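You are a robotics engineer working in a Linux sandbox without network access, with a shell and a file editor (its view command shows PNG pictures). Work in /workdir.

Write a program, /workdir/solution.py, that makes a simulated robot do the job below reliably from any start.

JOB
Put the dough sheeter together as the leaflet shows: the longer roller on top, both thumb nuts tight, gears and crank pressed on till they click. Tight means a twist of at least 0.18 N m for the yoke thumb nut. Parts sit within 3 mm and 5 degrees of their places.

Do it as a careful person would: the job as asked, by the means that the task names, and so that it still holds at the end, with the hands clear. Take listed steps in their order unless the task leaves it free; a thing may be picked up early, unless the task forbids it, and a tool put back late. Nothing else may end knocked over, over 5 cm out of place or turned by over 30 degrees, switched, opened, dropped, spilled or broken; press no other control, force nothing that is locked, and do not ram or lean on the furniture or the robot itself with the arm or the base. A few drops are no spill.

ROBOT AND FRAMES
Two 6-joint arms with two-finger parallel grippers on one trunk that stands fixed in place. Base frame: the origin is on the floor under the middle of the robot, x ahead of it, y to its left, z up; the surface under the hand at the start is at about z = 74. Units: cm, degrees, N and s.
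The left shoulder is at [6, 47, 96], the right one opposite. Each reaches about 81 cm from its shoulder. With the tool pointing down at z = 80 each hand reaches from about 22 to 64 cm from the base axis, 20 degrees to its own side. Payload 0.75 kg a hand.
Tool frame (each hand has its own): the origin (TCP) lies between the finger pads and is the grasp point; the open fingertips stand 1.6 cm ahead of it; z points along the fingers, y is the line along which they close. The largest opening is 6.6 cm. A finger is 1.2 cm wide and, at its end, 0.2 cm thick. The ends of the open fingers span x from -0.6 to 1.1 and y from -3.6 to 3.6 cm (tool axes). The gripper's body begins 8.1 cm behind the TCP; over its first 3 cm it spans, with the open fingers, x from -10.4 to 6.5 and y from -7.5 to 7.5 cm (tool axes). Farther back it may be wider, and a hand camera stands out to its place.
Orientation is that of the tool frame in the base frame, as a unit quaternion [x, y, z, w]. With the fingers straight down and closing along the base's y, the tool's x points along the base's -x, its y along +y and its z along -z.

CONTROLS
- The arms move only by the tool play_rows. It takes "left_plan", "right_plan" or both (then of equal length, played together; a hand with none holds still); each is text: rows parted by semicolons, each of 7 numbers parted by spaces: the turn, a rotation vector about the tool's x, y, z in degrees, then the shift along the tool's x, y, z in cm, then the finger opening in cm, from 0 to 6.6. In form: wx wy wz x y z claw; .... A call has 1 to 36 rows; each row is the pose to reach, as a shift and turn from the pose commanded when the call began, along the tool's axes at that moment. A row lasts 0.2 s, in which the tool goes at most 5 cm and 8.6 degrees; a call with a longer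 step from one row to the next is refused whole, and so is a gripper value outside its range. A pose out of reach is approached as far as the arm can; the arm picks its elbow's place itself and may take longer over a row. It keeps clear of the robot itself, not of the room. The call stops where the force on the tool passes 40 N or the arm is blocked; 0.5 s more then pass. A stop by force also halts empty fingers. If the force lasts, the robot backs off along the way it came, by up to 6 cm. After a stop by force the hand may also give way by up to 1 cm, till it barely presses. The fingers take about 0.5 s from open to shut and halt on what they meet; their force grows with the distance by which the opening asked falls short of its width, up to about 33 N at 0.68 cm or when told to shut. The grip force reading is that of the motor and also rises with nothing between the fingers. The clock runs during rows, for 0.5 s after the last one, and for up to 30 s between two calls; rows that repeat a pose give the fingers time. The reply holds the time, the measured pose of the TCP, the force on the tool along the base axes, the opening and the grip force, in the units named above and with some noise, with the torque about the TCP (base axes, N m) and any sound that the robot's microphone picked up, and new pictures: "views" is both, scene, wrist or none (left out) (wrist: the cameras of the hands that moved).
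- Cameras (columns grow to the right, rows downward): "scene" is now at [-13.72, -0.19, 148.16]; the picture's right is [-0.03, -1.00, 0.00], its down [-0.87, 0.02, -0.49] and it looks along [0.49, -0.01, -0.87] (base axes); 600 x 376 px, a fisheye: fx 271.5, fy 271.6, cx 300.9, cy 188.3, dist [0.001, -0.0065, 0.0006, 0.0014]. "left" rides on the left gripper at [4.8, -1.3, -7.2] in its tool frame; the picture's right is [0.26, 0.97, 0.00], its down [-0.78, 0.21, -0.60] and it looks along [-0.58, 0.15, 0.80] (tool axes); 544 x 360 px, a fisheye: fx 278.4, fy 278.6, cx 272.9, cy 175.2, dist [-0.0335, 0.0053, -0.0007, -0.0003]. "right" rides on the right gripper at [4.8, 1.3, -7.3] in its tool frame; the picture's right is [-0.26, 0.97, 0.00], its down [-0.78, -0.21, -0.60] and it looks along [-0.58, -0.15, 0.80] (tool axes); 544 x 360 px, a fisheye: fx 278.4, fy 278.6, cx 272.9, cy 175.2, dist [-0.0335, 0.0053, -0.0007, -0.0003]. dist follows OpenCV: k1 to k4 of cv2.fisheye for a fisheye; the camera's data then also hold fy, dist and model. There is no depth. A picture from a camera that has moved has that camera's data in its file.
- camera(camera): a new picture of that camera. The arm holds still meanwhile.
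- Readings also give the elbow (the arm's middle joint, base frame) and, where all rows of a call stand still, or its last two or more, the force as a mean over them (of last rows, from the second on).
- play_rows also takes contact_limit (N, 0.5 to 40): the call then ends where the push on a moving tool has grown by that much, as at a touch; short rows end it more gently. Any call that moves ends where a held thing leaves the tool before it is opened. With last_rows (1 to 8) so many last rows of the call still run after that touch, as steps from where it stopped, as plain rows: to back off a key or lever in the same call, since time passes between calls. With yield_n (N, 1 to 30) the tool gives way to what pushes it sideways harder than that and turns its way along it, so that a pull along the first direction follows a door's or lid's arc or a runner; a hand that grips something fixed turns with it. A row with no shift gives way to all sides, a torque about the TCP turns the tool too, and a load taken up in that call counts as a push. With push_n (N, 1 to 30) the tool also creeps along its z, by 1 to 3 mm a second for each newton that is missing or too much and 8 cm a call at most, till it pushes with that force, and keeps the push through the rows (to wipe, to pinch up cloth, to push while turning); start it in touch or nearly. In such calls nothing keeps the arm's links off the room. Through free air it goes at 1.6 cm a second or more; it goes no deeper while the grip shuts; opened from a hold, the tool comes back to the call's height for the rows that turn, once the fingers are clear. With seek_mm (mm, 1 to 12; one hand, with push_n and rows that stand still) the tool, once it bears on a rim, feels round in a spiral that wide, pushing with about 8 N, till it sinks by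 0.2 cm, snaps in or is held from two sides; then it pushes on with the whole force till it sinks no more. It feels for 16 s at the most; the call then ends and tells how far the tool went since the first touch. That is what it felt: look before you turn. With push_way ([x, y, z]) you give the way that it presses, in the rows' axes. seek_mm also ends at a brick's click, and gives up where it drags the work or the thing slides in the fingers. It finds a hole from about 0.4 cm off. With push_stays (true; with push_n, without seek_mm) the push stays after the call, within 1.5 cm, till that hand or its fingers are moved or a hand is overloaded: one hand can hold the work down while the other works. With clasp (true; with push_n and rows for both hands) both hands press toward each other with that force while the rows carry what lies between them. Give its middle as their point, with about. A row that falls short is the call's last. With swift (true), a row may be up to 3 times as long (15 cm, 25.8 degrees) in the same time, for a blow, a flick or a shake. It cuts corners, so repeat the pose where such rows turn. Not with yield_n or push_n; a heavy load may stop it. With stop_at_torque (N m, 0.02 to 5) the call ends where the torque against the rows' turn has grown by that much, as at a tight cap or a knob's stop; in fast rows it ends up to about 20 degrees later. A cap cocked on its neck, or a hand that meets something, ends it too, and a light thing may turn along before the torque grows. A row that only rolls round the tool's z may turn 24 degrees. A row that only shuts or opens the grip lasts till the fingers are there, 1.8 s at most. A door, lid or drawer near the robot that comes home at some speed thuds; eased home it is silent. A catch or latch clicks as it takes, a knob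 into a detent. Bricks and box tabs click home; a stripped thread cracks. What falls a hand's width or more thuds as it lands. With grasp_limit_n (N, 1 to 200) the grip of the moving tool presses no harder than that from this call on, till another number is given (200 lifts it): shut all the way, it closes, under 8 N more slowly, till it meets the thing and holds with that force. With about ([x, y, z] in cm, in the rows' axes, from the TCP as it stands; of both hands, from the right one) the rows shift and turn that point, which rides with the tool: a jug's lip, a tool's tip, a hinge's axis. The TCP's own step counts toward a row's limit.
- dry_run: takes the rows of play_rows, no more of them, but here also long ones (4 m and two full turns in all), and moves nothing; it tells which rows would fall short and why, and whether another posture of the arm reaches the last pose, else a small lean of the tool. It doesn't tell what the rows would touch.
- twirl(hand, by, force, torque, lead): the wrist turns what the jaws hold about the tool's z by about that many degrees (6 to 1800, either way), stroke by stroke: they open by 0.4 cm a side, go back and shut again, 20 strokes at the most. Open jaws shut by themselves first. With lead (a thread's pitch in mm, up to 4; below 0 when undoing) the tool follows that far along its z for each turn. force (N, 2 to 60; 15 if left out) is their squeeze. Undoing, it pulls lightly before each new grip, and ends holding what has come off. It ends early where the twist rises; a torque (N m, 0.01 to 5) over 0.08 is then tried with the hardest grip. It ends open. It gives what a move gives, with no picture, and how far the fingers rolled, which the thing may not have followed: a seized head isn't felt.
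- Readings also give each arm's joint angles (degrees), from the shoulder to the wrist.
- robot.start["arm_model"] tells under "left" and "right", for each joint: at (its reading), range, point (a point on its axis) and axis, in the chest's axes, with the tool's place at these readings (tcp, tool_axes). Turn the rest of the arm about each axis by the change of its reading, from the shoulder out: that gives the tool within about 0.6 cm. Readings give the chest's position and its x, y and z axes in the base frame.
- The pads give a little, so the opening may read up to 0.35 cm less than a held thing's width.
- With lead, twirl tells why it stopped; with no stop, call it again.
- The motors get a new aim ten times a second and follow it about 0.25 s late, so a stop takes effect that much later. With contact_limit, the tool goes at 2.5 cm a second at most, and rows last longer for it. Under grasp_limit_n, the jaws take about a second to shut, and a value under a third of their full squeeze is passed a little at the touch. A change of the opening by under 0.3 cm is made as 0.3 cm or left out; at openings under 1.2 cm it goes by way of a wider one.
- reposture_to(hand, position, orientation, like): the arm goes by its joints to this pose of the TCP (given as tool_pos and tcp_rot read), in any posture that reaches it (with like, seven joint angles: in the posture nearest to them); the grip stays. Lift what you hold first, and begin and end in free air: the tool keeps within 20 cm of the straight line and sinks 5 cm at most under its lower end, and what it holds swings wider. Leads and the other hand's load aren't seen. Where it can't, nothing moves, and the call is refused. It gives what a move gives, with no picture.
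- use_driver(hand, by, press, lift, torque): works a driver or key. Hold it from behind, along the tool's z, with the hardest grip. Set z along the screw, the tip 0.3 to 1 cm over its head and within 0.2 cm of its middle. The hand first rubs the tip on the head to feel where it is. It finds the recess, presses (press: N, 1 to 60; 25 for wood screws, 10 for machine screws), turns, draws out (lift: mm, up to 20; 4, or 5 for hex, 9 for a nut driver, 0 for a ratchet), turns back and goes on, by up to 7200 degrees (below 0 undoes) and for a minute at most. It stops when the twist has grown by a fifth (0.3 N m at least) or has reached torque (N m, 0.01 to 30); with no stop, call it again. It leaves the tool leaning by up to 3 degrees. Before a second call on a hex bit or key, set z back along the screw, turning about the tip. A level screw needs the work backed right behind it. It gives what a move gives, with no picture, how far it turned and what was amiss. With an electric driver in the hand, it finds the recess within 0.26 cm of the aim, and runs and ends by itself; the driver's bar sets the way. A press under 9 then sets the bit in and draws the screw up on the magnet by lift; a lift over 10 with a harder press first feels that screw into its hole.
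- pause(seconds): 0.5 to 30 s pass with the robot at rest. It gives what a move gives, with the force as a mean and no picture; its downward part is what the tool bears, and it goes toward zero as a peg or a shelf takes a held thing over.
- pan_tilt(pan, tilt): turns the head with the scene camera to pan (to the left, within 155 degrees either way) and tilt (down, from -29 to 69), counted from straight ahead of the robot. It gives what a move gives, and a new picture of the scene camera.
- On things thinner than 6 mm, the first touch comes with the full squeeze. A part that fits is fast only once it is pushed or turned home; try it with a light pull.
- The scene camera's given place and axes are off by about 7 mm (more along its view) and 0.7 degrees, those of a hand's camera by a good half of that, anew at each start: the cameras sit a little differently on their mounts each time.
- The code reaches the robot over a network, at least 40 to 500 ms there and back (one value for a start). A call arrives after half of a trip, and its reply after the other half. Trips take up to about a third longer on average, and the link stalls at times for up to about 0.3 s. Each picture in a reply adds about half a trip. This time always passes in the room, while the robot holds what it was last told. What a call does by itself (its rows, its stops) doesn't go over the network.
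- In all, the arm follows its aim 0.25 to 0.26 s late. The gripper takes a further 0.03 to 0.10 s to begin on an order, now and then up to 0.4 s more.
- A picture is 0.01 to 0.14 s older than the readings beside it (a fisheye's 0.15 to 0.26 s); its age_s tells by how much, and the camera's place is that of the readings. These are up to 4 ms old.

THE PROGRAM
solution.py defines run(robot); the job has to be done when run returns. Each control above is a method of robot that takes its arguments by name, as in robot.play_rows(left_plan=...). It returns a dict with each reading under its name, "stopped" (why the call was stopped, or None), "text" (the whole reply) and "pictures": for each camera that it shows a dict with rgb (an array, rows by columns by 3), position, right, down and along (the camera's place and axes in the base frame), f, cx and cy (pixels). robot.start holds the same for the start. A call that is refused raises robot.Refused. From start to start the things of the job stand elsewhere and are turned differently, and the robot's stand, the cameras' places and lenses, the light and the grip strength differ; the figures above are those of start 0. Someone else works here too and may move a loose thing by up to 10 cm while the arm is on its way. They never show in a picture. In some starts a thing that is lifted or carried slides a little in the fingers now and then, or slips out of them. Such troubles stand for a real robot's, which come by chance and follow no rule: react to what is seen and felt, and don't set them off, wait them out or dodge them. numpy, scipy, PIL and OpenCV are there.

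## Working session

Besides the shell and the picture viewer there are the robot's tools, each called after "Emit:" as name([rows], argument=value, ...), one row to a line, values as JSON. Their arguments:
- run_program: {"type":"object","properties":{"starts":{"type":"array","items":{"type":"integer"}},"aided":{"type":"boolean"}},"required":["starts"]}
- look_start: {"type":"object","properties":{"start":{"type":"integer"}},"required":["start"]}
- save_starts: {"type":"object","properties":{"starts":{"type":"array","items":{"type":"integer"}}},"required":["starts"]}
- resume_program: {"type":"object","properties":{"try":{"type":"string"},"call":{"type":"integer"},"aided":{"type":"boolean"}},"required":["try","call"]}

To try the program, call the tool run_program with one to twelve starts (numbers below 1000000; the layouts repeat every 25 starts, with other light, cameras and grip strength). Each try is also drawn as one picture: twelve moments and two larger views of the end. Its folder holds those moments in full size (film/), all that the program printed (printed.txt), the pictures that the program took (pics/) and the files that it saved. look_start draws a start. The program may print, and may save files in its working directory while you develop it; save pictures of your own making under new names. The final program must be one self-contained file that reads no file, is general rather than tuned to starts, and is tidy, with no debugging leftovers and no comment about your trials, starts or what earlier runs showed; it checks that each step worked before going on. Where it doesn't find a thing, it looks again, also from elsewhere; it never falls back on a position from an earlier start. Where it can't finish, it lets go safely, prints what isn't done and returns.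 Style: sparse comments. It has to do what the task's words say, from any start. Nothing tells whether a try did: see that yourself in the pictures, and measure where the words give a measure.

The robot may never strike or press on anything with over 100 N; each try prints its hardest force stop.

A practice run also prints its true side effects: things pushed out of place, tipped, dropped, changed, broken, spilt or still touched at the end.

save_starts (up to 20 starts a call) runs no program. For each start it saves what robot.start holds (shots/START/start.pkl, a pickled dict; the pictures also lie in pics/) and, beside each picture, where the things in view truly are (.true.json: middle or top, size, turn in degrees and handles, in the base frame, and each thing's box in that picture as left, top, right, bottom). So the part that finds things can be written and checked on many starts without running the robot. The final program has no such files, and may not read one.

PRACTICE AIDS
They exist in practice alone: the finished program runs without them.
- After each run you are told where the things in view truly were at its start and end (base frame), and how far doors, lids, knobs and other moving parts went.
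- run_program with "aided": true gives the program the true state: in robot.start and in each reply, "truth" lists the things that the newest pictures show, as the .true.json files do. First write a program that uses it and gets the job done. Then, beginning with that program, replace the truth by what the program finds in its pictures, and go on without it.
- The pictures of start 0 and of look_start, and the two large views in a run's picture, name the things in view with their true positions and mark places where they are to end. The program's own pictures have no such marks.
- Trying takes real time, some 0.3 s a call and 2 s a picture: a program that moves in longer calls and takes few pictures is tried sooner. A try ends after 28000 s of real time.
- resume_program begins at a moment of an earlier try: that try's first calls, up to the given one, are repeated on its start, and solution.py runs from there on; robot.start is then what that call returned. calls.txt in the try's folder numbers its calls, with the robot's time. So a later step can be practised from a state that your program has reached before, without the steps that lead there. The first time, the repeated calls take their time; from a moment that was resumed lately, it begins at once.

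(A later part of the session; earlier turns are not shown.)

```bash
cd /workdir; cat src/80_handle.py src/82_nuts.py
```

```text
# ---------------------------------------------------------------- taking, laying down, putting in

class Handling(Survey):
    def widest(self, part, stance):
        """The widest opening, up to a generous one, with which the hand gets to the part."""
        obstacles, way, width = self.obstacles(but=[part]), glide(stance.clear, stance.tool, 1.0), float(stance.grip.widths)
        spares = [s for s in (2.4, 1.8, 1.2) if width + s <= OPEN]
        return width + next((s for s in spares if obstacles.hand_gap(hand_body(round(width + s, 1)), way, 0.3).min() > 0.12), SPARE)

    def hover(self, part, stance):
        """Looks at a part from where its taking begins. Returns part and stance as they now are, if they still serve."""
        arm = stance.arm
        self.go(arm, arm.chain.joints(stance.clear), self.widest(part, stance))
        found = self.observe(arm.look(), arm, part)
        say('  hover', found and untwist(inverse(shift(part.centre)) @ found.pose @ inverse(part.pose) @ shift(part.centre)), found and found.clarity, len(self.parts))  # dbg
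        if found is None or norm(found.centre - part.centre) > 0.8:
            return None
        poses = found.pose @ found.kind.turns
        pose = poses[norm(poses - stance.pose, axis=(1, 2)).argmin()]
        fresh = Planner(self, found).stance(arm, Site(pose[None], np.zeros(1)), stance.grip)
        if fresh.pose is None or norm((fresh.clear - stance.clear)[:3, 3]) > 2:
            return None
        return found, fresh

    def take(self, part, stance):
        arm, opening = stance.arm, self.widest(part, stance)
        if abs(opening - arm.opening) > 0.1:
            arm.grip(opening)
        arm.way_out = stance.clear
        self.mishaps.append(stance.tool)
        arm.slide(stance.tool, pace=1.2, contact_limit=20)
        arm.settle(stance.tool, [0.15, 0.15, 0.1, 2, 2, 2], tries=3)
        say('  at part', err(arm, stance.tool), 'open', arm.opening)  # dbg
        if norm(carry(arm.tool, TIP) - carry(stance.tool, TIP)) > 0.5:
            raise Setback(f'the fingers did not get round the {part.kind.name}')
        if stance.grip.costs >= MAKESHIFT:
            arm.grip(0, force=6)
        arm.grip(0)
        say('  width', arm.width, 'of', stance.grip.widths, 'z', arm.tool[:3, 2], arm.reading('wrist_force'))  # dbg
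        if arm.width < 0.15 or abs(arm.width + 0.1 - stance.grip.widths) > (0.45 if stance.grip.costs < MAKESHIFT else 1):
            arm.grip(opening)
            raise Setback(f'the {part.kind.name} is not gripped as meant')
        self.mishaps.pop()
        part.seat, part.stuck = None, False
        centring = shift(-carry(inverse(arm.tool) @ stance.tool, TIP)[1] * Y)
        part.grasp, self.held[arm], arm.load = centring @ inverse(arm.tool) @ part.pose, part, part.kind.weight
        if shoulder_torque(arm.chain.joints(np.array([stance.tool, stance.clear])), arm.load).max() > LIFT_LIMIT:
            self.heave(arm)
        else:
            arm.back_out(pace=1.5)
        self.check_hold(arm, arm.look())

    def drag(self, part):
        """Draws a part over the table under a fingertip. Tells whether there was a way to try it."""
        arm, stops = Planner(self, part).drag()
        if arm is None:
            return False
        above, on, to, off = stops
        self.go(arm, arm.chain.joints(above), 0.0)
        found = self.observe(arm.look(), arm, part)
        if found and norm(found.centre - part.centre) < 0.5:
            seen, press = shift(found.centre - part.centre), shift(-0.55 * Z)
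            arm.way_out = above
            arm.slide(seen @ shift(0.2 * Z) @ on, pace=0.8)
            arm.slide(press @ seen @ on, pace=0.3)
            say('  on it', err(arm, seen @ on), arm.reading('wrist_force'))  # dbg
            arm.slide(press @ to, pace=0.5)
            say('  dragged', err(arm, to), arm.reading('wrist_force'))  # dbg
            arm.way_out = off
            arm.back_out()
            found.pose = to @ inverse(on) @ found.pose
            self.observe(arm.look(), arm, found)
        return True

    def heave(self, arm):
        """Lifts a load that lies too far out for the shoulder: the elbow raises it and the wrist draws it in."""
        obstacles, body = self.obstacles(), self.body(arm)
        bent = arm.q - min(11, arm.q[2] - 21) * np.eye(6)[2]
        raised = arm.chain.joints(shift((arm.chain.links(bent)[3] - arm.chain.links(arm.q)[3])[:3, 3]) @ arm.tool)
        q = raised + self.rng.uniform([0, 0, -4, -30, 0, -30], [0, 0, 25, 30, 75, 30], (600, 6))
        q = q[slack(q) > 2]
        costs = np.maximum(shoulder_torque(q, arm.load), LIFT_LIMIT - 0.4) + 0.002 * norm(q - raised, axis=1)
        path = next((way for way in (joint_line(raised, end) for end in q[costs.argsort()])
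                     if obstacles.gap(arm.chain, body, way[::-1], 1.3).min() > 1.2), [raised])
        say('  heave', arm.q, raised, path[-1], shoulder_torque(np.array([arm.q, path[-1]]), arm.load))  # dbg
        arm.follow(np.vstack([joint_line(arm.q, raised), path]), pace=1.5, rest=2)
        arm.way_out = None

    def check_hold(self, arm, view):
        """Whether the held part has slid in the fingers; its grasp is brought up to date."""
        part, tips = self.held[arm], arm.tool @ shift(TIP)
        shape, expected, others = part.kind.shape, arm.tool @ part.grasp, self.scenery()
        log_view(self, view, arm, None, 'hold')  # dbg
        if arm.width < 0.15:
            raise Setback(f'the {part.kind.name} is not in the fingers')
        firm = fit_edges([view], shape, expected, [0.05, 0.03, 0.02, 0.3, 0.3, 0.6], tips, others, (4, 3, 2))
        moves = tips @ twist(lattice(np.arange(-0.8, 0.81, 0.1), [0], np.arange(-0.3, 1.01, 0.1), [0], np.arange(-42, 43, 6), [0])) @ inverse(tips)
        loose = max((fit_edges([view], shape, T, [0.15, 0.04, 0.15, 1, 5, 1], tips, others, (4, 3, 2))
                     for T in [expected] + rank_moves(view, shape, expected, moves, others)), key=lambda fit: fit.quality)
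        slid = loose.quality > 1.2 * firm.quality
        for _ in range(3 * slid):
            loose = max(loose, fit_edges([view], shape, loose.pose, [0.3, 0.04, 0.3, 2, 5, 2], tips, others, (7, 4, 3, 2)),
                        key=lambda fit: fit.quality)
        say('  hold', 'SLID' if slid else '', untwist(inverse(tips) @ firm.pose @ inverse(expected) @ tips), 'q', firm.quality, '| loose', untwist(inverse(tips) @ loose.pose @ inverse(expected) @ tips), loose.quality)  # dbg
        part.pose = (loose if slid else firm).pose
        part.grasp = inverse(arm.tool) @ part.pose
        dbg('hold', view, [(shape, part.pose)], carry(tips, np.zeros(3)), 120)  # dbg
        return slid

    def let_go(self, arm, opening):
        part = self.held.pop(arm)
        part.pose, arm.load = arm.tool @ part.grasp, 0.0
        arm.grip(opening)

    def lay(self, stance):
        arm = stance.arm
        part = self.held[arm]
        self.move(arm, arm.chain.joints(stance.clear))
        arm.way_out = stance.clear
        arm.slide(shift(0.4 * Z) @ stance.tool, pace=1.2)
        arm.slide(shift(-0.15 * Z) @ stance.tool, pace=0.3)
        say('  laid', stance.pose[:3, 3], err(arm, stance.tool), arm.reading('wrist_force'))  # dbg
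        self.let_go(arm, self.widest(part, stance) + 0.1)
        part.pose = stance.pose
        arm.back_out()
        self.observe(arm.look(), arm, part)

    def recover(self):
        """After a setback: gives up a part that has left the fingers, and backs out into free air."""
        for arm in self.arms:
            if arm in self.held and arm.width < 0.15:
                part = self.held[arm]
                self.let_go(arm, arm.width + 1)
                self.forget(part)
            if arm.way_out is not None:
                arm.back_out()

    def frame_near(self, view, seat):
        """The frame's pose as this picture has it, which makes up for what the calibration leaves."""
        about = self.frame @ shift(seat.short_by(seat.catches[0].distance)[:3, 3])
        others = [(part.kind.shape, part.pose) for part in self.parts if part.seat or part in self.held.values()]
        fit = fit_edges([view], self.frame_shape, self.frame, [0.1, 0.1, 0.03, 0.15, 0.15, 0.2], about, others, (4, 3, 2))
        say('  frame', untwist(inverse(about) @ fit.pose @ inverse(self.frame) @ about), 'q', fit.quality, fit.support)  # dbg
        return fit.pose if fit.quality > 0.45 else self.frame


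class Approach:
    """A held part on its way into a seat. Distances count back from the seat, twists are in the frame's axes."""

    def __init__(self, arm, part, stance, frame, nominal):
        self.arm, self.part, self.seat, self.frame = arm, part, stance.site.seat, frame
        planned, centre = inverse(nominal) @ stance.pose, part.kind.shape.centre
        self.short = (carry(self.seat.pose, centre) - carry(planned, centre)) @ self.seat.way
        self.home = shift(self.short * self.seat.way) @ planned
        self.origin = self.seat.pose[:3, 3]

    def tool(self, distance, sway=np.zeros(6)):
        return (self.frame @ shift(self.origin - distance * self.seat.way) @ twist(sway) @ shift(-self.origin)
                @ self.home @ inverse(self.part.grasp))

    @property
    def offset(self):
        """How the part stands off its seat, as a twist."""
        return untwist(shift(-self.origin) @ inverse(self.frame) @ self.arm.tool @ self.part.grasp @ inverse(self.home) @ shift(self.origin))

    @property
    def left(self):
        return -self.offset[:3] @ self.seat.way

    def line_up(self, catch):
        along, before = np.abs(self.seat.way), self.tool(catch.distance + 0.4, catch.lean + np.zeros(6))
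        self.arm.slide(before, pace=1.2)
        self.arm.settle(before, np.r_[0.08 + 0.17 * along, 1 - 0.2 * along], self.frame[:3, :3],
                        carry(self.part.grasp @ inverse(self.home), self.origin), tries=3)
        say('  lined up', self.offset)  # dbg

    def feel_past(self, catch, press=0.65, sink=0.3):
        """Presses on, and sways ever wider until the part has sunk past the catch."""
        lean = catch.lean + np.zeros(6)
        if self.left > catch.distance + 0.8:
            self.arm.slide(self.tool(catch.distance + 0.3, lean), pace=0.8)
        self.arm.slide(self.tool(catch.distance - press, lean), pace=0.35)
        lean[:3] -= np.clip(self.offset - lean, -0.3, 0.3)[:3] * (self.seat.way == 0)
        for radius in (0.1, 0.18, 0.26, 0.34, 0.22, None):
            say('  feel', catch.distance, 'left', self.left, self.offset, self.arm.reading('wrist_force'))  # dbg
            if self.left < catch.distance - sink:
                return
            if radius is None:
                raise Setback(f'the {self.seat.name} does not go in')
            t = np.radians(np.arange(0, 361, 30))
            sways = lean + radius * np.c_[np.cos(t), np.sin(t), np.sin(2 * t)] @ catch.sways
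            self.arm.follow(self.arm.chain.joints(self.tool(catch.distance - press, sways)), pace=0.14)

    def lower(self):
        """Takes the part down to its seat, or to where it is dropped from."""
        goal = self.short if self.short > 0.1 else -0.25
        for more in (0, 0.4):
            self.arm.slide(self.tool(goal - more), pace=0.7)
            if self.left < self.short + 0.35:
                return
        raise Setback(f'the {self.seat.name} does not go down')

    def press_home(self):
        """Pushes straight and ever harder until the part snaps on."""
        arm, way, trim = self.arm, self.frame[:3, :3] @ self.seat.way, np.zeros(3)
        arm.sounds.clear()
        arm.slide(self.tool(0.05), pace=0.5)
        for force in (9, 16, 21, 25, 29, 33, 37):
            if arm.heard('snap', 'click'):
                break
            felt = arm.push(force * way + trim, carry(self.frame, self.origin))
            say('  press', force, felt, self.offset, arm.sounds)  # dbg
            trim += np.clip(0.5 * (force * way - felt), -2, 2)
        arm.play([arm.slack_aim()])
        if not arm.heard('snap', 'click'):
            raise Setback(f'the {self.seat.name} did not click')


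def err(arm, goal, pt=TIP): return np.r_[carry(arm.tool, pt) - carry(goal, pt), untwist(arm.tool @ inverse(goal))[3:]]  # dbg


# ---------------------------------------------------------------- turning a nut

NUT_OPENING = 4.2
THREAD, PITCH = 0.6, 0.1
TIGHT = 0.28
STROKE_STEP = 4


def best_stroke(place, nut, home):
    """The arm that turns the nut fastest, and its tool poses round the stud, clockwise from above.

    The fingertips stay well above the yoke, since the arm sinks a little as it turns.
    """
    obstacles, body = place.obstacles(but=[nut]), hand_body(NUT_OPENING)
    strokes = []
    for arm, tilt in itertools.product(place.arms, TILTS):
        tools = home @ spin(Z, -np.arange(0, 720, STROKE_STEP)) @ grip_poses(0.55 * Z, X, -Z, np.array([tilt]), 0.3)
        q, above = arm.chain.joints(tools), arm.chain.joints(shift(3 * Z) @ tools)
        good = np.maximum(posture_cost(arm, q), posture_cost(arm, above)) < 5
        good[1:] &= np.abs(np.diff(q, axis=0)).max(1) < 4 * STROKE_STEP
        good[good] = obstacles.gap(arm.chain, body, q[good], 0.3) > 0.15 if good.any() else []
        runs = [list(run) for ok, run in itertools.groupby(range(len(good)), good.__getitem__) if ok]
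        run = max(runs, key=len, default=[])[:81 if tilt == 0 else 36]
        if len(run) > 10:
            seconds = 5 + 2 * travel(q[run][1:], q[run][:-1]).sum()
            strokes.append((seconds / len(run), arm, tools[run]))
    if not strokes:
        raise Setback('no hand can turn the thumb nut')
    return min(strokes, key=lambda stroke: stroke[0])[1:]


class Turning:
    """A hand at a nut. Angles count along its stroke."""

    def __init__(self, arm, lowest):
        self.arm, self.lowest, self.tools = arm, lowest, lowest
        self.angles = STROKE_STEP * np.arange(len(lowest))

    def angle(self):
        middle = len(self.tools) // 2
        return self.angles[middle] - untwist(self.arm.tool @ inverse(self.tools[middle]))[5]

    def sweep(self, angle, speed, **options):
        """Turns at speed degrees a row. Tells whether something resisted."""
        steps = np.linspace(self.angle(), angle, int(abs(angle - self.angle()) / STROKE_STEP) + 2)[1:]
        path = np.column_stack([np.interp(steps, self.angles, q) for q in self.arm.chain.joints(self.tools).T])
        try:
            self.arm.follow(path, speed / 2.1, **options)
        except Stopped as stop:
            say('  ', stop)  # dbg
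            return True
        return False

    def grip(self, height):
        arm = self.arm
        self.tools = shift(0.7 * np.clip(height, 0, THREAD) * Z) @ self.lowest
        if norm((arm.tool - self.tools[0])[:3, 3]) > 0.8:
            arm.slide(self.tools[0], pace=1.2)
        arm.settle(self.tools[0], [0.16, 0.16, 0.14, 1.2, 1.2, 8], tries=3)
        say('  at', err(arm, self.tools[0]))  # dbg
        arm.grip(0)

    def release(self):
        """Opens and goes back; fingers that have slipped off the nut rise first."""
        arm = self.arm
        if arm.width < 2.2:
            arm.slide(shift(1.5 * Z) @ arm.tool)
            self.tools = shift(1.5 * Z) @ self.lowest
        arm.grip(NUT_OPENING)
        if self.sweep(0, 8, stop_at_torque=0.2):
            arm.slide(shift(1.5 * Z) @ arm.tool)

    def run_down(self, height):
        """One stroke. Returns how far it turned, and whether the nut resisted."""
        self.grip(height)
        resisted = self.arm.width > 2.2 and self.sweep(self.angles[-1], 6.5, stop_at_torque=0.12)
        turned = self.angle()
        say('  turned', turned, self.arm.width, self.arm.reading('ft_torque'), self.arm.reading('wrist_force'), err(self.arm, self.tools[0])[:3], self.arm.reply['t'])  # dbg
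        self.release()
        return turned, resisted

    def twist_home(self):
        """Turns on in small steps, and tells whether the nut took the full twist."""
        self.grip(0)
        twists = []
        for angle in np.arange(6, 37, 6):
            if self.arm.width < 2.2 or self.sweep(angle, 2) or min(twists[-2:], default=0) > TIGHT:
                break
            twists.append(self.arm.reading('ft_torque')[2])
            say('  twist', angle, self.angle(), self.arm.reading('ft_torque'), self.arm.reading('wrist_force'), self.arm.width)  # dbg
        self.release()
        return max(twists, default=0) > TIGHT
```

```bash
cd /workdir; cat src/40_arm.py src/50_room.py
```

```text
# ---------------------------------------------------------------- the arms

OPEN = 6.6
PARKED = np.array([-5, -35, 122, 0, 80, 0.0])
# How far the joints give to weight (degrees per N m) and to friction (degrees, and more per N m).
SAG = np.array([0, 0.135, 0.15, 0.5, 0.3, 0])
STICK = np.array([0.13, 0.35, 0.25, 0.17, 0.2, 0.25])
STICK_LOADED = np.array([0, 0.05, 0.06, 0, 0, 0])
GIVE = np.array([0.97, 0.15, 0.2, 0.75, 0.5, 2])
SCATTER = np.array([0.05, 0.12, 0.15, 0.12, 0.12, 0.15])


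class Stopped(Setback):
    pass


class Arm:
    """One arm. Its readings are off by constant joint offsets, which the calibration finds."""

    def __init__(self, robot, hand, side):
        self.robot, self.hand, self.side = robot, hand, side
        self.nominal = Chain(side, shift(robot.start['chest position']) @ shift([6, -47 * side, 0]))
        self.chain = self.nominal
        self.offsets = np.zeros(6)
        axes = [[-0.2562 * side, 0.9666, 0], [-0.776, -0.2057 * side, -0.5962], [-0.5762, -0.1528 * side, 0.8029]]
        self.design_mount = self.mount = twist(untwist(rigid(np.transpose(axes), [4.84, 1.27 * side, -7.26])))
        self.opening, self.load = OPEN, 0.0
        self.learned = np.zeros((2, 6))
        self.finger_shapes, self.sounds = {}, []
        self.lens = View(robot.start['pictures'][hand])
        self.note(robot.start)
        self.aim, self.lost = None, True
        self.way_out = None

    def note(self, reply):
        """Takes in a reply; the joint angles are sharpened with the other rounded readings."""
        self.reply = reply
        self.sounds += re.findall(r'^heard: (.*)', reply.get('text', ''), re.M)
        q = np.delete(np.array(self.reading('joint angles'), float), 2)
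        tool = self.nominal.tool(q)
        turn = Rotation.from_quat(self.reading('tcp_rot')) * Rotation.from_matrix(tool[:3, :3]).inv()
        miss = np.r_[self.reading('tool_pos') - tool[:3, 3], turn.as_rotvec(degrees=True)]
        noise = np.repeat([0.012, 0.05], 3)
        A = self.nominal.jacobian(q) / noise[:, None]
        self.read = q + np.linalg.solve(A.T @ A + np.eye(6) / 0.035 ** 2, A.T @ (miss / noise))

    def reading(self, name):
        return np.array(self.reply[f'{self.hand}_{name}'])

    @property
    def q(self):
        return self.read + self.offsets

    @property
    def tool(self):
        return self.chain.tool(self.q)

    @property
    def width(self):
        return float(self.reading('width'))

    def fingers(self):
        gap = round(self.width, 2)
        if gap not in self.finger_shapes:
            self.finger_shapes = {gap: fingers_shape(gap)}
        return self.finger_shapes[gap]

    def look(self):
        picture = self.robot.camera(camera=self.hand)['pictures'][self.hand]
        return View(picture, self.tool @ self.mount, [(self.fingers(), self.tool)])

    def reposed(self, read, view):
        """An earlier picture, placed by the present calibration."""
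        tool = self.chain.tool(read + self.offsets)
        view.pose, view.screens = tool @ self.mount, [(view.screens[0][0], tool)]
        return view

    def lead(self, q, way):
        """How far the aim has to run ahead of joints that move one way (+1 or -1)."""
        torques = self.chain.weight_torques(q, self.load)
        return (way * (STICK + STICK_LOADED * np.abs(torques)) - SAG * torques
                + np.where(way > 0, self.learned[1], self.learned[0]))

    def slack_aim(self):
        """The aim that leaves the arm where it stands, with no pull on its friction."""
        return self.read + (self.lead(self.q, np.ones(6)) + self.lead(self.q, -np.ones(6))) / 2

    def resume(self):
        """Gives the arm a known aim, where it stands. It has to be in free air."""
        aim = self.slack_aim()
        T = self.nominal.tool(aim)
        self.note(self.robot.reposture_to(
            hand=self.hand, position=T[:3, 3].tolist(), like=np.insert(aim, 2, 0).tolist(),
            orientation=Rotation.from_matrix(T[:3, :3]).as_quat().tolist()))
        self.aim, self.lost = aim, False

    def send(self, steps, **options):
        """Plays poses relative to the present aim."""
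        rows = ';'.join(' '.join(f'{v:.4f}' for v in (*d[3:], *d[:3], self.opening)) for d in untwist(steps))
        self.note(self.robot.play_rows(**{f'{self.hand}_plan': rows}, **options))
        return self.reply['stopped']

    def play(self, aims, **options):
        """Plays aims for the joints, with more rows between those that lie too far apart."""
        aims = np.vstack([self.aim, aims])
        T = self.nominal.tool(aims)
        d = untwist(inverse(T[:-1]) @ T[1:])
        turns = np.abs(np.diff(aims, axis=0))
        parts = np.where(turns[:, :5].any(1), np.maximum(norm(d[:, :3], axis=1) / 4.7, norm(d[:, 3:], axis=1) / 8.2), turns[:, 5] / 23)
        rows = np.vstack([np.linspace(a, b, int(n) + 2)[1:] for a, b, n in zip(aims, aims[1:], parts)])
        for batch in np.array_split(rows, -(-len(rows) // 36)):
            stopped = self.send(inverse(self.nominal.tool(self.aim)) @ self.nominal.tool(batch), **options)
            self.aim = self.read.copy() if stopped else batch[-1]
            if stopped:
                self.lost = True
                raise Stopped(f'the {self.hand} arm stopped: {stopped}')

    def follow(self, path, pace=3.5, rest=0, extra=0.0, **options):
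        """Follows joint angles at pace (cm a row), with the aim led by what weight and friction take."""
        path = np.vstack([self.q, path])
        T = self.chain.tool(path)
        d = untwist(inverse(T[:-1]) @ T[1:])
        cost = np.max([norm(d[:, :3], axis=1), norm(d[:, 3:], axis=1) / 2.1, np.abs(np.diff(path, axis=0)).max(1) / 3], 0)
        clock = np.r_[0, np.cumsum(cost / pace + 1e-9)]
        rows = int(clock[-1] + min(clock[-1], 1.5)) + 1
        speed = np.minimum(1, (np.minimum(np.arange(rows), np.arange(rows)[::-1]) + 1) / 2.5)
        times = np.r_[0, np.cumsum(speed)] / speed.sum() * clock[-1]
        path = np.column_stack([np.interp(times, clock, angles) for angles in path.T])
        leads = self.lead(path, 1), self.lead(path, -1)
        lead, anchor, way, aims = self.aim - self.read, path[0], np.zeros(6), []
        for k in range(1, len(path)):
            moves = np.abs(path[k] - anchor) > 0.03
            way = np.where(moves, np.sign(path[k] - anchor), way)
            anchor = np.where(moves, path[k], anchor)
            wanted = np.where(moves, np.where(way > 0, leads[0][k], leads[1][k]) + extra, lead)
            if k == 1 and np.abs(wanted - lead).max() > 0.5:
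                aims.append(path[0] - self.offsets + lead + 0.75 * (wanted - lead))
            lead = wanted
            aims.append(anchor - self.offsets + lead)
        self.play(aims + aims[-1:] * rest, **options)
        return way

    def learn(self, goal, way):
        miss = np.clip(goal - self.q, -0.5, 0.5)
        self.learned += 0.2 * miss * [way < 0, way > 0]

    def settle(self, goal, tolerance, axes=np.eye(3), point=TIP, tries=6):
        """Nudges joints until a point of the tool is within tolerance (shift and turn, along axes) of its goal."""
        extra = np.zeros((2, 6))
        for _ in range(tries):
            tool = self.tool
            turn = untwist(goal @ inverse(tool))[3:]
            miss = np.r_[(carry(goal, point) - carry(tool, point)) @ axes, turn @ axes] / tolerance
            if np.abs(miss).max() < 1:
                return True
            J = self.chain.jacobian(self.q)
            J = np.r_[axes.T @ (J[:3] + np.radians(np.cross(J[3:].T, tool[:3, :3] @ point)).T), axes.T @ J[3:]]
            J /= np.asarray(tolerance)[:, None]
            choices = []
            for used in lattice(*[[0, 1]] * 6)[1:]:
                A = J * used
                step = np.linalg.solve(A.T @ A + 0.3 * np.eye(6), A.T @ miss)
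                step[np.abs(step) < 0.035] = 0
                noise = ((J * SCATTER * (step != 0)) ** 2).sum()
                choices.append((((J @ step - miss) ** 2).sum() + 0.3 * noise + 1e3 * (not step.any()), step))
            step = min(choices, key=lambda choice: choice[0])[1]
            wanted = self.q + step
            way = self.follow([wanted], extra=np.where(step > 0, extra[1], extra[0]))
            extra += np.clip(wanted - self.q, -0.6, 0.6) * [way < 0, way > 0]
        return False

    def slide(self, goal, pace=1.5, **options):
        """Moves the tool straight to a pose."""
        path = self.chain.joints(glide(self.tool, goal))
        if slack(path).min() < -4 or np.abs(np.diff(np.vstack([self.q, path]), axis=0)).max() > 25:
            raise Setback(f'the {self.hand} arm cannot go straight there')
        return path[-1], self.follow(path, pace, **options)

    def back_out(self, pace=1.2):
        """Leaves a tight spot by the way that was noted on going in."""
        self.slide(self.way_out, pace, rest=2)
        if norm((self.tool - self.way_out)[:3, 3]) > 2.5:
            raise Setback(f'the {self.hand} hand is caught')
        self.way_out = None

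    def push(self, force, at):
        """Presses from where the arm stands with a force (N, base axes) through a point. Returns the force felt.

        A hard push ends as a blocked arm, but only after it has come to its full force.
        """
        J = self.chain.jacobian(self.q)
        moment = np.cross(at - self.tool[:3, 3], force) / 100
        try:
            self.play([self.slack_aim() + GIVE * (np.degrees(J[:3]).T @ force / 100 + J[3:].T @ moment)] * 4)
        except Stopped as stop:
            if 'left the tool' in str(stop):
                raise
            return force
        return -self.reading('mean force')

    def heard(self, *words):
        return any(word in sound for sound in self.sounds for word in words)

    def grip(self, opening, force=200):
        self.opening = float(np.clip(opening, 0, OPEN))
        if self.send(np.array([EYE]), grasp_limit_n=force):
            self.aim, self.lost = self.read.copy(), True


# ---------------------------------------------------------------- keeping clear

TABLE = 74.0
CLUTTER = 4.6


@dataclass
class Bulk:
    """A box, or a cylinder along its z."""
    pose: np.ndarray
    half: np.ndarray
    round: bool = False

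    def at(self, T):
        return Bulk(T @ self.pose, self.half, self.round)


def crate(xs, ys, zs):
    ends = np.array([xs, ys, zs], float)
    return Bulk(shift(ends.mean(1)), np.abs(ends[:, 1] - ends[:, 0]) / 2)


def rod(radius, a, b):
    a, b = np.asarray(a, float), np.asarray(b, float)
    along = unit(b - a)
    across = unit(np.cross(along, X if abs(along[0]) < 0.9 else Y))
    return Bulk(rigid(np.column_stack([across, np.cross(along, across), along]), (a + b) / 2),
                np.array([radius, 1e3, norm(b - a) / 2]), True)


def frame_bulk():
    bulk = [crate((-6, 6), (-10, 10), (0, 1.7)), crate((-4, -3.2), (-6.6, 6.6), (0, 4.3)),
            crate((0, 7.05), (-6.6, 6.6), (-0.4, 0)).at(shift([3.2, 0, 8.9]) @ spin(Y, -14))]
    for s in SIDES:
        ys = (s * 6.6, s * 8.2)
        bulk += [crate((-4, 4), ys, (0, SLOT_FLOOR))] + [crate((t * 1.25, t * 4), ys, (0, POST_TOP)) for t in SIDES]
        bulk += [rod(0.3, (x, s * CHEEK, 14), (x, s * CHEEK, top)) for x, top in ((-STUD, STUD_TOP), (STUD, 15.8))]
    return bulk


def leaflet_bulk():
    return [crate((-0.4, 10), (-21.3, 21.3), (-0.5, 30)).at(BOARD)]


def skin(corners, step):
    """Points on the faces of a solid, given by its corners as block() orders them."""
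    c = np.reshape(corners, (2, 2, 2, 3))
    counts = [int(norm(np.diff(c, axis=k), axis=-1).max() / step) + 2 for k in range(3)]
    t = lattice(*[np.linspace(0, 1, n) for n in counts])
    t = t[((t == 0) | (t == 1)).any(1)]
    u, v, w = (np.c_[1 - t[:, k], t[:, k]] for k in range(3))
    return np.einsum('ni,nj,nk,ijkc->nc', u, v, w, c)


class Body:
    """Small balls on the hand and on what it holds, in tool axes, grouped for a quick first test."""

    def __init__(self, opening, held=None):
        balls = [(skin(block(*size), 1.0), 0.45) for size in (
            ((-1.9, 1.9), (-7.5, 7.5), (-10.2, -7.4)), ((4.3, 6.4), (-2.1, 2.1), (-9, -7.3)),
            ((1.9, 4.3), (-1.3, 1.3), (-8.9, -8.2)), ((-10.6, -5.8), (-2.2, 2.2), (-14, -9)),
            ((-5.8, 2.4), (-2, 2), (-14, -10)), ((-3.3, 2.6), (-3.8, 3.8), (-17.5, -12.5)),
            ((-2.8, 2.9), (opening / 2 + 0.8, opening / 2 + 2.7), (-7.4, -4.2)),
            ((-2.8, 2.9), (-opening / 2 - 2.7, -opening / 2 - 0.8), (-7.4, -4.2)))]
        for side in SIDES:
            blade = finger_solids(opening, side)[0].reshape(3, 4, 3)
            for levels, step, radius in ((blade[:2], 0.4, 0.03), (blade[1:], 0.7, 0.2)):
                balls.append((skin(np.stack(levels, 1), step), radius))
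        if held is not None:
            balls.append((held, 0.1))
        balls = np.vstack([np.c_[points, np.full(len(points), radius)] for points, radius in balls])
        groups = [balls]
        while len(groups) < 96:
            group = groups.pop(int(np.argmax([len(g) * np.ptp(g[:, :3], axis=0).max() for g in groups])))
            order = group[:, np.ptp(group[:, :3], axis=0).argmax()].argsort()
            groups += np.array_split(group[order], 2)
        most = max(map(len, groups))
        self.balls = np.array([np.resize(g, (most, 4)) for g in groups])
        self.centres = self.balls[..., :3].mean(1)
        self.radii = (norm(self.balls[..., :3] - self.centres[:, None], axis=2) + self.balls[..., 3]).max(1)


@functools.lru_cache(maxsize=None)
def hand_body(opening):
    return Body(opening)


class Obstacles:
    def __init__(self, bulk):
        self.back = inverse(np.array([b.pose for b in bulk]))
        self.half = np.array([b.half for b in bulk])
        self.round = np.array([b.round for b in bulk])

    def distance(self, points, which):
        """From points (n, m, 3) to the n bulks named by which."""
        p = np.abs(carry(self.back[which], points))
        p[..., 0] = np.where(self.round[which, None], np.hypot(p[..., 0], p[..., 1]), p[..., 0])
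        p -= self.half[which, None]
        return norm(np.maximum(p, 0), axis=-1) + np.minimum(p.max(-1), 0)

    def nearest(self, points):
        """From each point to the nearest bulk."""
        flat, every = points.reshape(1, -1, 3), np.arange(len(self.half))
        chunks = np.array_split(flat, flat.shape[1] * len(every) // 200000 + 1, axis=1)
        return np.concatenate([self.distance(chunk, every).min(0) for chunk in chunks]).reshape(points.shape[:-1])

    def hides(self, eye, points, grow):
        """Whether the box round any bulk, grown a little, lies between the eye and each point."""
        start = carry(self.back, eye)[:, None]
        half = np.where(self.round[:, None], self.half[:, [0, 0, 2]], self.half)[:, None] + grow
        rate = 1 / (carry(self.back, points) - start + 1e-9)
        a, b = (-half - start) * rate, (half - start) * rate
        return (np.minimum(a, b).max(-1, initial=0) < np.maximum(a, b).min(-1, initial=1)).any(0)

    def hand_gap(self, body, tools, enough):
        gaps = np.full(len(tools), float(enough))
        for first in range(0, len(tools), 32):
            T = tools[first:first + 32]
            every = np.arange(len(self.half))
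            near = every[self.distance(carry(T, -6 * Z)[None], every).min(1) < 24 + enough]
            centres = carry(T, body.centres).reshape(1, -1, 3)
            rough = self.distance(centres, near).reshape(len(near), len(T), len(body.radii)) - body.radii
            sure = (rough + 2 * body.radii).min((0, 2), initial=enough)
            which, k, group = np.nonzero(rough < sure[:, None])
            balls = body.balls[group]
            fine = self.distance(carry(T[k], balls[..., :3]), near[which]) - balls[..., 3]
            np.minimum.at(gaps, first + k, fine.min(1))
        return gaps

    def gap(self, chain, body, q, enough=3.0):
        """The least distance of hand, wrist and forearm to anything, for each posture."""
        _, _, elbow, *_, tool = chain.links(np.reshape(q, (-1, 6)))
        spine = carry(elbow, np.linspace(0, FOREARM, 9)[:, None] * Z)
        return np.minimum(self.nearest(spine).min(1) - 4.2, self.hand_gap(body, tool, enough))


def arm_bulk(arm):
    _, upper, elbow, wrist, *_, tool = arm.chain.links(arm.q)
    return [rod(5, upper[:3, 3], elbow[:3, 3]), rod(5, elbow[:3, 3], carry(wrist, np.zeros(3))),
            crate((-11, 7), (-8, 8), (-25, 3)).at(tool)]


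def joint_line(a, b):
    return np.linspace(a, b, int((np.abs(b - a) / [1.5, 1.5, 2, 4, 4, 7]).max()) + 2)


def find_route(chain, body, load, obstacles, start, goal, margin, rng):
    """Joint angles from start to goal through free air, with the gap at each."""
    ends, tools = obstacles.gap(chain, body, [start, goal], margin + 2), chain.tool([start, goal])
    heaviest = max(LIFT_LIMIT, shoulder_torque(start, load) + 0.1)
    if ends[1] < 0:
        raise Setback('there is no room for the hand')

    def needed(q):
        away = norm((chain.tool(q)[:, None] - tools)[..., :3, 3], axis=2)
        return np.minimum(margin, (ends - 0.15 + 0.25 * np.maximum(0, away - 1)).min(1))

    def leg(a, b):
        path = joint_line(a, b)
        if b[1] < a[1] - 0.5 and shoulder_torque(path, load).max() > heaviest:
            return None
        least = needed(path)
        if (obstacles.gap(chain, body, path[::4], margin) < least[::4]).any():
            return None
        gaps = obstacles.gap(chain, body, path, margin + 2)
        return (path, gaps) if (gaps >= least).all() else None

    def waypoints(wide):
        """Postures above the straight way, and others that draw back from its ends."""
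        q = start + np.clip(rng.uniform(-0.25, 1.25, (40, 1)), 0, 1) * (goal - start)
        lift = wide * (rng.uniform(0, 25, (40, 1)) * Z + rng.normal(0, 5, (40, 3)))
        q = np.where(rng.random((40, 1)) < 0.5, chain.joints(shift(lift) @ chain.tool(q)),
                     q + wide * (rng.normal(0, 12, (40, 6)) - 20 * np.eye(6)[1]))
        up, back = rng.uniform(0, 14, (2, 12, 2, 1))
        q = np.vstack([q, *chain.joints(shift(up * Z + rng.normal(0, 3 * wide, (12, 2, 3))) @ tools @ shift(-0.7 * back * Z))])
        q = q[slack(q) > 0]
        return q[obstacles.gap(chain, body, q, margin) >= margin] if len(q) else q

    for wide in (0, 0.3, 0.6, 1, 1, 1.5, 1.5, 1, 2):
        nodes, legs = np.vstack([start, goal, *(waypoints(wide) if wide else ())]), {}
        cost = travel(nodes[:, None], nodes[None]) + 0.3
        for _ in range(40):
            ahead = cost[:, 1].copy()
            ahead[1] = 0
            for _ in range(4):
                ahead = np.minimum(ahead, (cost + ahead).min(1))
            if not np.isfinite(ahead[0]):
                break
            stops = [0]
            while stops[-1] != 1:
                stops.append(int((cost[stops[-1]] + ahead).argmin()))
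            for pair in zip(stops, stops[1:]):
                if pair not in legs:
                    legs[pair] = leg(*nodes[list(pair)])
                if legs[pair] is None:
                    cost[pair] = np.inf
                    cost[pair[0]] *= 1.15
                    cost[:, pair[1]] *= 1.15
                    break
            else:
                return [np.concatenate(part) for part in zip(*(legs[pair] for pair in zip(stops, stops[1:])))]
    raise Setback('there is no free way for the arm')
```

```bash
cd /workdir; cat src/60_kinds.py
```

```text
# ---------------------------------------------------------------- the parts

SPARE = 0.7
MAKESHIFT = 14
TILTS = np.arange(-60, 61, 7.5)
LEANING = (TILTS / 30) ** 2


def grip_poses(point, closing, toward, tilts, slant=0.5):
    """Tool poses with the fingertips at a point, tilted about the line that they close along."""
    upright = rigid(np.column_stack([np.cross(closing, toward), closing, toward]), point)
    back = shift(-slant * np.abs(np.sin(np.radians(tilts)))[:, None] * toward)
    return back @ upright @ spin(Y, tilts) @ shift(-TIP)


def turns_about(axis, step):
    return spin(axis, np.arange(0, 360, step))


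def products(a, b):
    return (a[:, None] @ b[None]).reshape(-1, 4, 4)


def flips(height):
    return np.array([EYE, shift(height * Z) @ spin(X, 180)])


@dataclass
class Grips:
    """Tool poses in a part's axes, with the part's width between the fingers and a cost for each."""
    tools: np.ndarray
    widths: np.ndarray
    costs: np.ndarray

    def __post_init__(self):
        self.widths, self.costs = (np.broadcast_to(a, self.tools.shape[:-2]) for a in (self.widths, self.costs))

    def __getitem__(self, i):
        return Grips(self.tools[i], self.widths[i], self.costs[i])

    def __add__(self, other):
        return Grips(*map(np.concatenate, zip(vars(self).values(), vars(other).values())))

    def __len__(self):
        return len(self.tools)

    def gaps(self, obstacles, pose, spare, enough):
        gaps = np.zeros(len(self))
        for width in np.unique(self.widths):
            same = self.widths == width
            gaps[same] = obstacles.hand_gap(hand_body(round(width + spare, 1)), pose @ self.tools[same], enough)
        return gaps


NO_GRIPS = Grips(np.zeros((0, 4, 4)), 0, 0)


class Kind:
    """What parts of one kind have in common.

    turns are the moves that leave a part the same to the fingers, rests the ways it can lie on the table.
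    """

    def __init__(self, name, colour, shape, bulk, turns, rests, grips=(), weight=0.03, painted=None):
        self.name, self.colour, self.shape, self.bulk, self.turns, self.weight = name, colour, shape, bulk, turns, weight
        self.painted = painted or shape.solids
        self.solid = Obstacles(bulk)
        self.outline = shape.points[::max(1, len(shape.points) // 400)]
        corners = np.vstack(shape.solids)
        self.rests = [shift(-np.r_[carry(T, shape.centre)[:2], carry(T, corners)[:, 2].min()]) @ T for T in rests]
        grips = sum(grips, NO_GRIPS)
        self.grips = grips[grips.gaps(self.solid, EYE, 0.5, 0.1) > 0.05]

    def alike(self, a, b):
        d = untwist(inverse(a) @ b @ self.turns)
        return ((norm(d[:, :3], axis=1) < 1) & (norm(d[:, 3:], axis=1) < 21)).any()

    def upright(self, pose):
        return (pose @ self.turns)[:, 2, :3].dot(self.rests[0][2, :3]).max() > 0.95

    def holds_firmly(self, tool):
        """Whether a tool pose is much like one of the grips that serve at the seat."""
        proper = products(self.turns, self.grips.tools[self.grips.costs < MAKESHIFT])
        return ((norm(carry(proper, TIP) - carry(tool, TIP), axis=1) < 0.8) & (np.abs(proper[:, :3, 1] @ tool[:3, 1]) > 0.95)).any()

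    def makeshift_grips(self, tools):
        """Those of any tool poses that would hold the part, centred on it, and dearer the less square they are."""
        line = np.arange(-3.2, 3.21, 0.08)
        points = carry(tools, TIP - 0.2 * Z + line[:, None] * Y)
        inside = self.solid.nearest(points) < 0
        ends = np.c_[inside.argmax(1), len(line) - 1 - inside[:, ::-1].argmax(1)]
        touches = np.take_along_axis(points, ends[..., None], 1)
        normals = unit(np.stack([self.solid.nearest(touches + 0.2 * a) - self.solid.nearest(touches - 0.2 * a)
                                 for a in np.eye(3)], -1))
        slant = angle_between(normals * [[-1], [1]], tools[:, None, :3, 1]).max(1)
        tools = tools @ shift(line[ends].mean(1)[:, None] * Y)
        x, y, z = np.moveaxis(carry(inverse(tools), self.outline[::2]) - TIP, -1, 0)
        widths = 2 * np.where((z < 0.1) & (np.abs(x) < 0.7 - 0.35 * z), np.abs(y) + 0.1 * z, 0).max(1)
        lever = norm(touches.mean(1) - self.shape.centre, axis=1) * self.weight / 0.03
        grips = Grips(tools, np.ceil(4 * widths) / 4, MAKESHIFT + slant / 2.5 + lever)
        return grips[inside.any(1) & (slant < 35) & (lever < 15) & (widths > 0.3) & (widths < OPEN - SPARE - 0.25)]


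HALF_TURNS = turns_about(Z, 180)


def bearing_kind(name, colour, height, top, bottom, level):
    grips = [Grips(grip_poses(level * Z, X, -Z, TILTS), 2.3, LEANING)]
    grips += [Grips(grip_poses(height / 2 * Z, closing, -Z, np.arange(45, 316, 15), 0) @ shift(height / 5 * Z), width, 5)
              for closing, width in ((X, 2.3), (Y, 3.6))]
    bulk = [crate((-1.15, 1.15), (-1.2, 1.2), (0, height))] + [crate((s * 0.87, s * 1.15), (-1.8, 1.8), (0, height)) for s in SIDES]
    same = top == bottom
    return Kind(name, colour, bearing_shape(height, top, bottom), bulk,
                products(HALF_TURNS, flips(height)) if same else HALF_TURNS,
                [EYE, spin(Y, 90), spin(X, 90)] + [spin(X, 180)] * (not same), grips)


def roller_kind(name, end):
    grips = [Grips(grip_poses([-deep, 0, along], s * Y, -X, TILTS[2:-2], 0), 3.6, LEANING[2:-2] + along ** 2 + 6 * (0.6 - deep))
             for s in SIDES for along in (-1.5, 0, 1.5) for deep in (0.3, 0.6)]
    bulk = [rod(1.8, -BARREL * Z, BARREL * Z), rod(0.6, -JOURNAL * Z, end * Z)]
    return Kind(name, 'steel', roller_shape(end), bulk, turns_about(Z, 7.5), [spin(X, 90)], grips, weight=0.3)


def yoke_kind():
    grips = [Grips(grip_poses([0, y, 0.22], X, -Z, TILTS), 1.8, LEANING + abs(y)) for y in (0, -1.5, 1.5)]
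    grips += [Grips(grip_poses(0.5 * (Z - X), s * Z, -X, TILTS[::2]), 1.0, 4) for s in SIDES]
    return Kind('yoke', 'green', yoke_shape(), [crate((-0.9, 0.9), (-4, 4), (0, 1))], products(HALF_TURNS, flips(1)),
                [EYE, spin(Y, 90)], grips)


def nut_kind():
    grips = [Grips(grip_poses(0.25 * Z, X, -Z, TILTS, 0.4), 2.5, LEANING),
             Grips(grip_poses(0.6 * Z - 0.4 * X, Z, -X, TILTS[8:9]), 1.2, MAKESHIFT)]
    return Kind('thumb nut', 'brass', nut_shape(), [rod(1.26, (0, 0, 0), 1.2 * Z)], products(turns_about(Z, 15), flips(1.2)),
                [EYE, spin(X, 90)], grips)


def gear_kind(name, colour):
    grips = [Grips(grip_poses(1.2 * Z, X, -Z, TILTS), 2.06, LEANING / 2),
             Grips(grip_poses(1.7 * Z, X, -Z, np.array([-100, -90, -75, 75, 90, 100]), 0) @ shift(0.4 * Z), 2.06, 4),
             Grips(grip_poses(0.45 * Z, X, -Z, np.arange(-180, 180, 15), 0) @ shift(0.25 * Z), 4.3, MAKESHIFT)]
    return Kind(name, colour, gear_shape(), [rod(2.17, (0, 0, 0), 0.95 * Z), rod(1.03, 0.95 * Z, 2.2 * Z)],
                turns_about(Z, 12), [EYE, spin(X, 180), spin(X, 132), spin(X, 90)], grips)


def crank_kind():
    steep = np.arange(0, 91, 7.5)
    grips = [Grips(grip_poses([0, -0.35 * t, level], s * X, -Z, -s * t * steep), 2.1, 8 * (level - 0.65) + (steep / 60) ** 2)
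             for s in SIDES for t in SIDES for level in (0.65, 0.85)]
    grips += [Grips(grip_poses([3, 0.55 * t, 0.25], s * Z, t * Y, TILTS), 0.5, MAKESHIFT + LEANING) for s in SIDES for t in SIDES]
    grips += [Grips(grip_poses([6, 0, level], s * X, -Z, np.arange(-135, 136, 15), 0) @ shift(0.45 * Z), 1.88, MAKESHIFT + level / 4)
              for s in SIDES for level in (2, 3.5)]
    bulk = [rod(1.06, (0, 0, 0), 1.4 * Z), crate((0, 6.9), (-0.75, 0.75), (0, 0.5)), rod(0.95, (6, 0, 0.5), (6, 0, 6))]
    shape = crank_shape()
    return Kind('crank', 'wood', shape, bulk, EYE[None], [spin(X, 90) @ spin(Z, -1), spin(X, -90) @ spin(Z, 1), EYE],
                grips, weight=0.07, painted=shape.solids[2:])


def make_kinds():
    rest = rest_shape()
    kinds = [bearing_kind('bottom bearing', 'brass', 1.4, 1, 0, 0.25), bearing_kind('middle bearing', 'white', 3.7, 1, 1, 2.15),
             bearing_kind('top bearing', 'black', 3.4, 0, 1, 2.15), roller_kind('lower roller', 10.75),
             roller_kind('upper roller', 12.25), yoke_kind(), nut_kind(), gear_kind('white gear', 'white'),
             gear_kind('red gear', 'red'), crank_kind(),
             Kind('roller rest', 'wood', rest, [crate(*np.c_[s.min(0), s.max(0)]) for s in rest.solids], HALF_TURNS, [EYE])]
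    return {kind.name: kind for kind in kinds}


@dataclass(eq=False)
class Part:
    kind: Kind
    pose: np.ndarray
    grasp: np.ndarray = None
    seat: 'Seat' = None
    stuck: bool = False
    certain: bool = True  # a roller is, once two pictures agree on its shaft
    clarity: float = 0

    @property
    def centre(self):
        return carry(self.pose, self.kind.shape.centre)

    def matches(self, other):
        return other.kind is self.kind and self.kind.alike(self.pose, other.pose)


@dataclass(eq=False)
class Catch:
    """A rim on which a part may snag, so far short of its seat.

    The part passes it leaning by a twist, and feels for the way by swaying; both are in the frame's axes.
    """
    distance: float
    sways: np.ndarray
    lean: np.ndarray = 0


@dataclass(eq=False)
class Seat:
    """Where a part belongs, in the frame's axes.

    It goes in along way, is guided for the last depth cm and is let go at one of the shorts.
    """
    name: str
    kind: Kind
    pose: np.ndarray
    way: np.ndarray
    depth: float
    catches: list
    shorts: tuple = (0,)
    turns: np.ndarray = None

    @property
    def snaps(self):
        return bool(self.way[1])

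    def short_by(self, distance):
        return shift(-np.asarray(distance, float)[..., None] * self.way) @ self.pose


def make_seats(kinds):
    """In the leaflet's order."""
    x, y, z, roll, pitch, yaw = np.eye(6)

    def pair(name, place, level, top, last=None, **more):
        return [Seat(f'{word} {name}', kinds[name], shift([place, s * CHEEK, level]) @ spin(Z, 90), -Z, top - level,
                     [Catch(top - level, np.array([x, y, 6 * yaw]))] + ([last(s)] if last else []), **more)
                for word, s in (('left', 1), ('right', -1))]

    def barrel_end(side):
        return Catch(1.7, np.array([0.5 * x, y, 6 * roll]), side * (0.25 * y + 1.5 * roll))

    def pin(side):
        return Catch(1.0, np.array([x, 0.5 * y + np.degrees(0.5 / STUD) * yaw, 0 * x]))

    def roller(name, level):
        """The barrel dips one end between the bearings' flanges, and is then drawn toward that end."""
        return [Seat(name, kinds[name], shift(level * Z) @ spin(X, 90), -Z, POST_TOP + 1.8 - level,
                     [Catch(distance, np.array([0.5 * x, y, 3 * yaw]), aside * y + 3 * roll)
                      for distance, aside in ((2.05, 0.45), (1.4, -0.4))])]

    def on_shaft(name, place, level, depth, *catches, **more):
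        return [Seat(name, kinds[name], shift([0, place, level]) @ spin(X, 90), Y, depth,
                     [Catch(depth, np.array([x, z, 6 * pitch])), *catches], **more)]

    teeth = Catch(0.95, np.array([45 * pitch, 0.5 * z, 0.5 * x]))
    drops = tuple(np.arange(0, 3.6, 0.35))
    return (pair('bottom bearing', 0, SLOT_FLOOR, POST_TOP, shorts=drops) + roller('lower roller', LOWER_AXIS)
            + pair('middle bearing', 0, LOWER_AXIS, POST_TOP, barrel_end) + roller('upper roller', UPPER_AXIS)
            + pair('top bearing', 0, UPPER_AXIS, POST_TOP, barrel_end)
            + pair('yoke', 0, POST_TOP, STUD_TOP, pin) + pair('thumb nut', -STUD, POST_TOP + 1, STUD_TOP)
            + on_shaft('white gear', -JOURNAL, LOWER_AXIS, 2.0) + on_shaft('red gear', -JOURNAL, UPPER_AXIS, 3.5, teeth)
            + on_shaft('crank', -JOURNAL - 2.2, UPPER_AXIS, 1.3, turns=turns_about(Z, 15)))
```

```bash
cd /workdir; grep -n "" runs/034_start1/log.txt | sed -n '/checkpoint s5/,$p' | cut -c1-220 | head -40; echo ......; grep -n "" runs/034_start18/log.txt | sed -n '/checkpoint s1/,$p' | cut -c1-220 | head -60
```

```text
126:== checkpoint s5 after call 195
127:upper roller cost 29.62 left relay [63.02 26.3  76.59] t 486.0 call 195
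128:  [view 57 table]
129:  hover [-0.08 -0.01  0.17  0.18 -0.01  0.22] 7.18 16
130:  at part [-0.   -0.01  0.02 -0.05 -0.06 -0.4 ] open 6.0
131:  width 3.52 of 3.6 z [ 0.23 -0.12 -0.97] [-3.2  0.6  1.4]
132:  heave [  17.74   54.36   58.62    3.55   52.32 -102.42] [  17.74   54.36   47.62    3.15   63.3  -101.66] [ 17.74  54.36  53.37   8.69 104.33 -89.28] [11.27 10.31]
133:  [view 58 hold]
134:  hold SLID [-0.01 -0.07  0.01 -0.03  0.1  -0.03] q 0.46 | loose [-0.12  0.    0.31  0.04  0.46  0.05] 0.7
135:SETBACK upper roller there is no place to take the upper roller to call 202
136:SETBACK upper roller there is no place to take the upper roller to call 202
137:SETBACK upper roller there is no place to take the upper roller to call 202
138:SETBACK upper roller there is no place to take the upper roller to call 202
139:SETBACK upper roller there is no place to take the upper roller to call 202
140:SETBACK upper roller there is no place to take the upper roller to call 202
141:SETBACK upper roller there is no place to take the upper roller to call 202
142:FAILED Setback('there is no place to take the upper roller to') call 202
143:Traceback (most recent call last):
144:  File "/workdir/dev/exp.py", line 20, in job
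145:    try: w.assemble();note('DONE')
146:         ~~~~~~~~~~^^
147:  File "/workdir/dev/lib.py", line 2605, in assemble
148:    self.persist(self.fit, seat)
149:    ~~~~~~~~~~~~^^^^^^^^^^^^^^^^
150:  File "/workdir/dev/lib.py", line 2597, in persist
151:    raise Setback(str(setback)) from None
152:lib.Setback: there is no place to take the upper roller to
153:
154:SETBACK there is no place to lay the upper roller down call 202
155:SETBACK there is no place to lay the upper roller down call 202
156:SETBACK there is no place to lay the upper roller down call 202
157:SETBACK there is no place to lay the upper roller down call 202
158:NOT CLEAR Setback('there is no place to lay the upper roller down')
159:Traceback (most recent call last):
160:  File "/workdir/dev/exp.py", line 22, in job
161:    try: w.persist(w.clear_hands,tries=4)
162:         ~~~~~~~~~^^^^^^^^^^^^^^^^^^^^^^^
163:  File "/workdir/dev/lib.py", line 2597, in persist
164:    raise Setback(str(setback)) from None
165:lib.Setback: there is no place to lay the upper roller down
......
23:== checkpoint s1 after call 135
24:right bottom bearing cost 14.9 left relay [48.11 31.52 74.7 ] t 409.4 call 135
25:  [view 46 table]
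26:  hover [-0.    0.01 -0.01 -0.02  0.03  0.16] 11.92 16
27:  at part [ 0.04 -0.    0.04 -0.05 -0.09 -0.15] open 4.7
28:  width 0.0 of 2.3 z [ 0.13  0.03 -0.99] [-3.6  1.5  1. ]
29:SETBACK right bottom bearing the bottom bearing is not gripped as meant call 142
30:right bottom bearing cost 14.92 left relay [48.11 31.53 74.69] t 435.1 call 143
31:  [view 47 table]
32:  hover None None 16
33:SETBACK right bottom bearing the bottom bearing cannot be reached call 146
34:SETBACK right bottom bearing the bottom bearing cannot be reached call 146
35:SETBACK right bottom bearing the bottom bearing cannot be reached call 146
36:SETBACK right bottom bearing the bottom bearing cannot be reached call 146
37:SETBACK right bottom bearing the bottom bearing cannot be reached call 146
38:SETBACK right bottom bearing the bottom bearing cannot be reached call 146
39:FAILED Setback('the bottom bearing cannot be reached') call 146
40:Traceback (most recent call last):
41:  File "/workdir/dev/exp.py", line 20, in job
42:    try: w.assemble();note('DONE')
43:         ~~~~~~~~~~^^
44:  File "/workdir/dev/lib.py", line 2605, in assemble
45:    self.persist(self.fit, seat)
46:    ~~~~~~~~~~~~^^^^^^^^^^^^^^^^
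47:  File "/workdir/dev/lib.py", line 2597, in persist
48:    raise Setback(str(setback)) from None
49:lib.Setback: the bottom bearing cannot be reached
50:
51:t 468.7 cpu 75 views 47 MB 209
```

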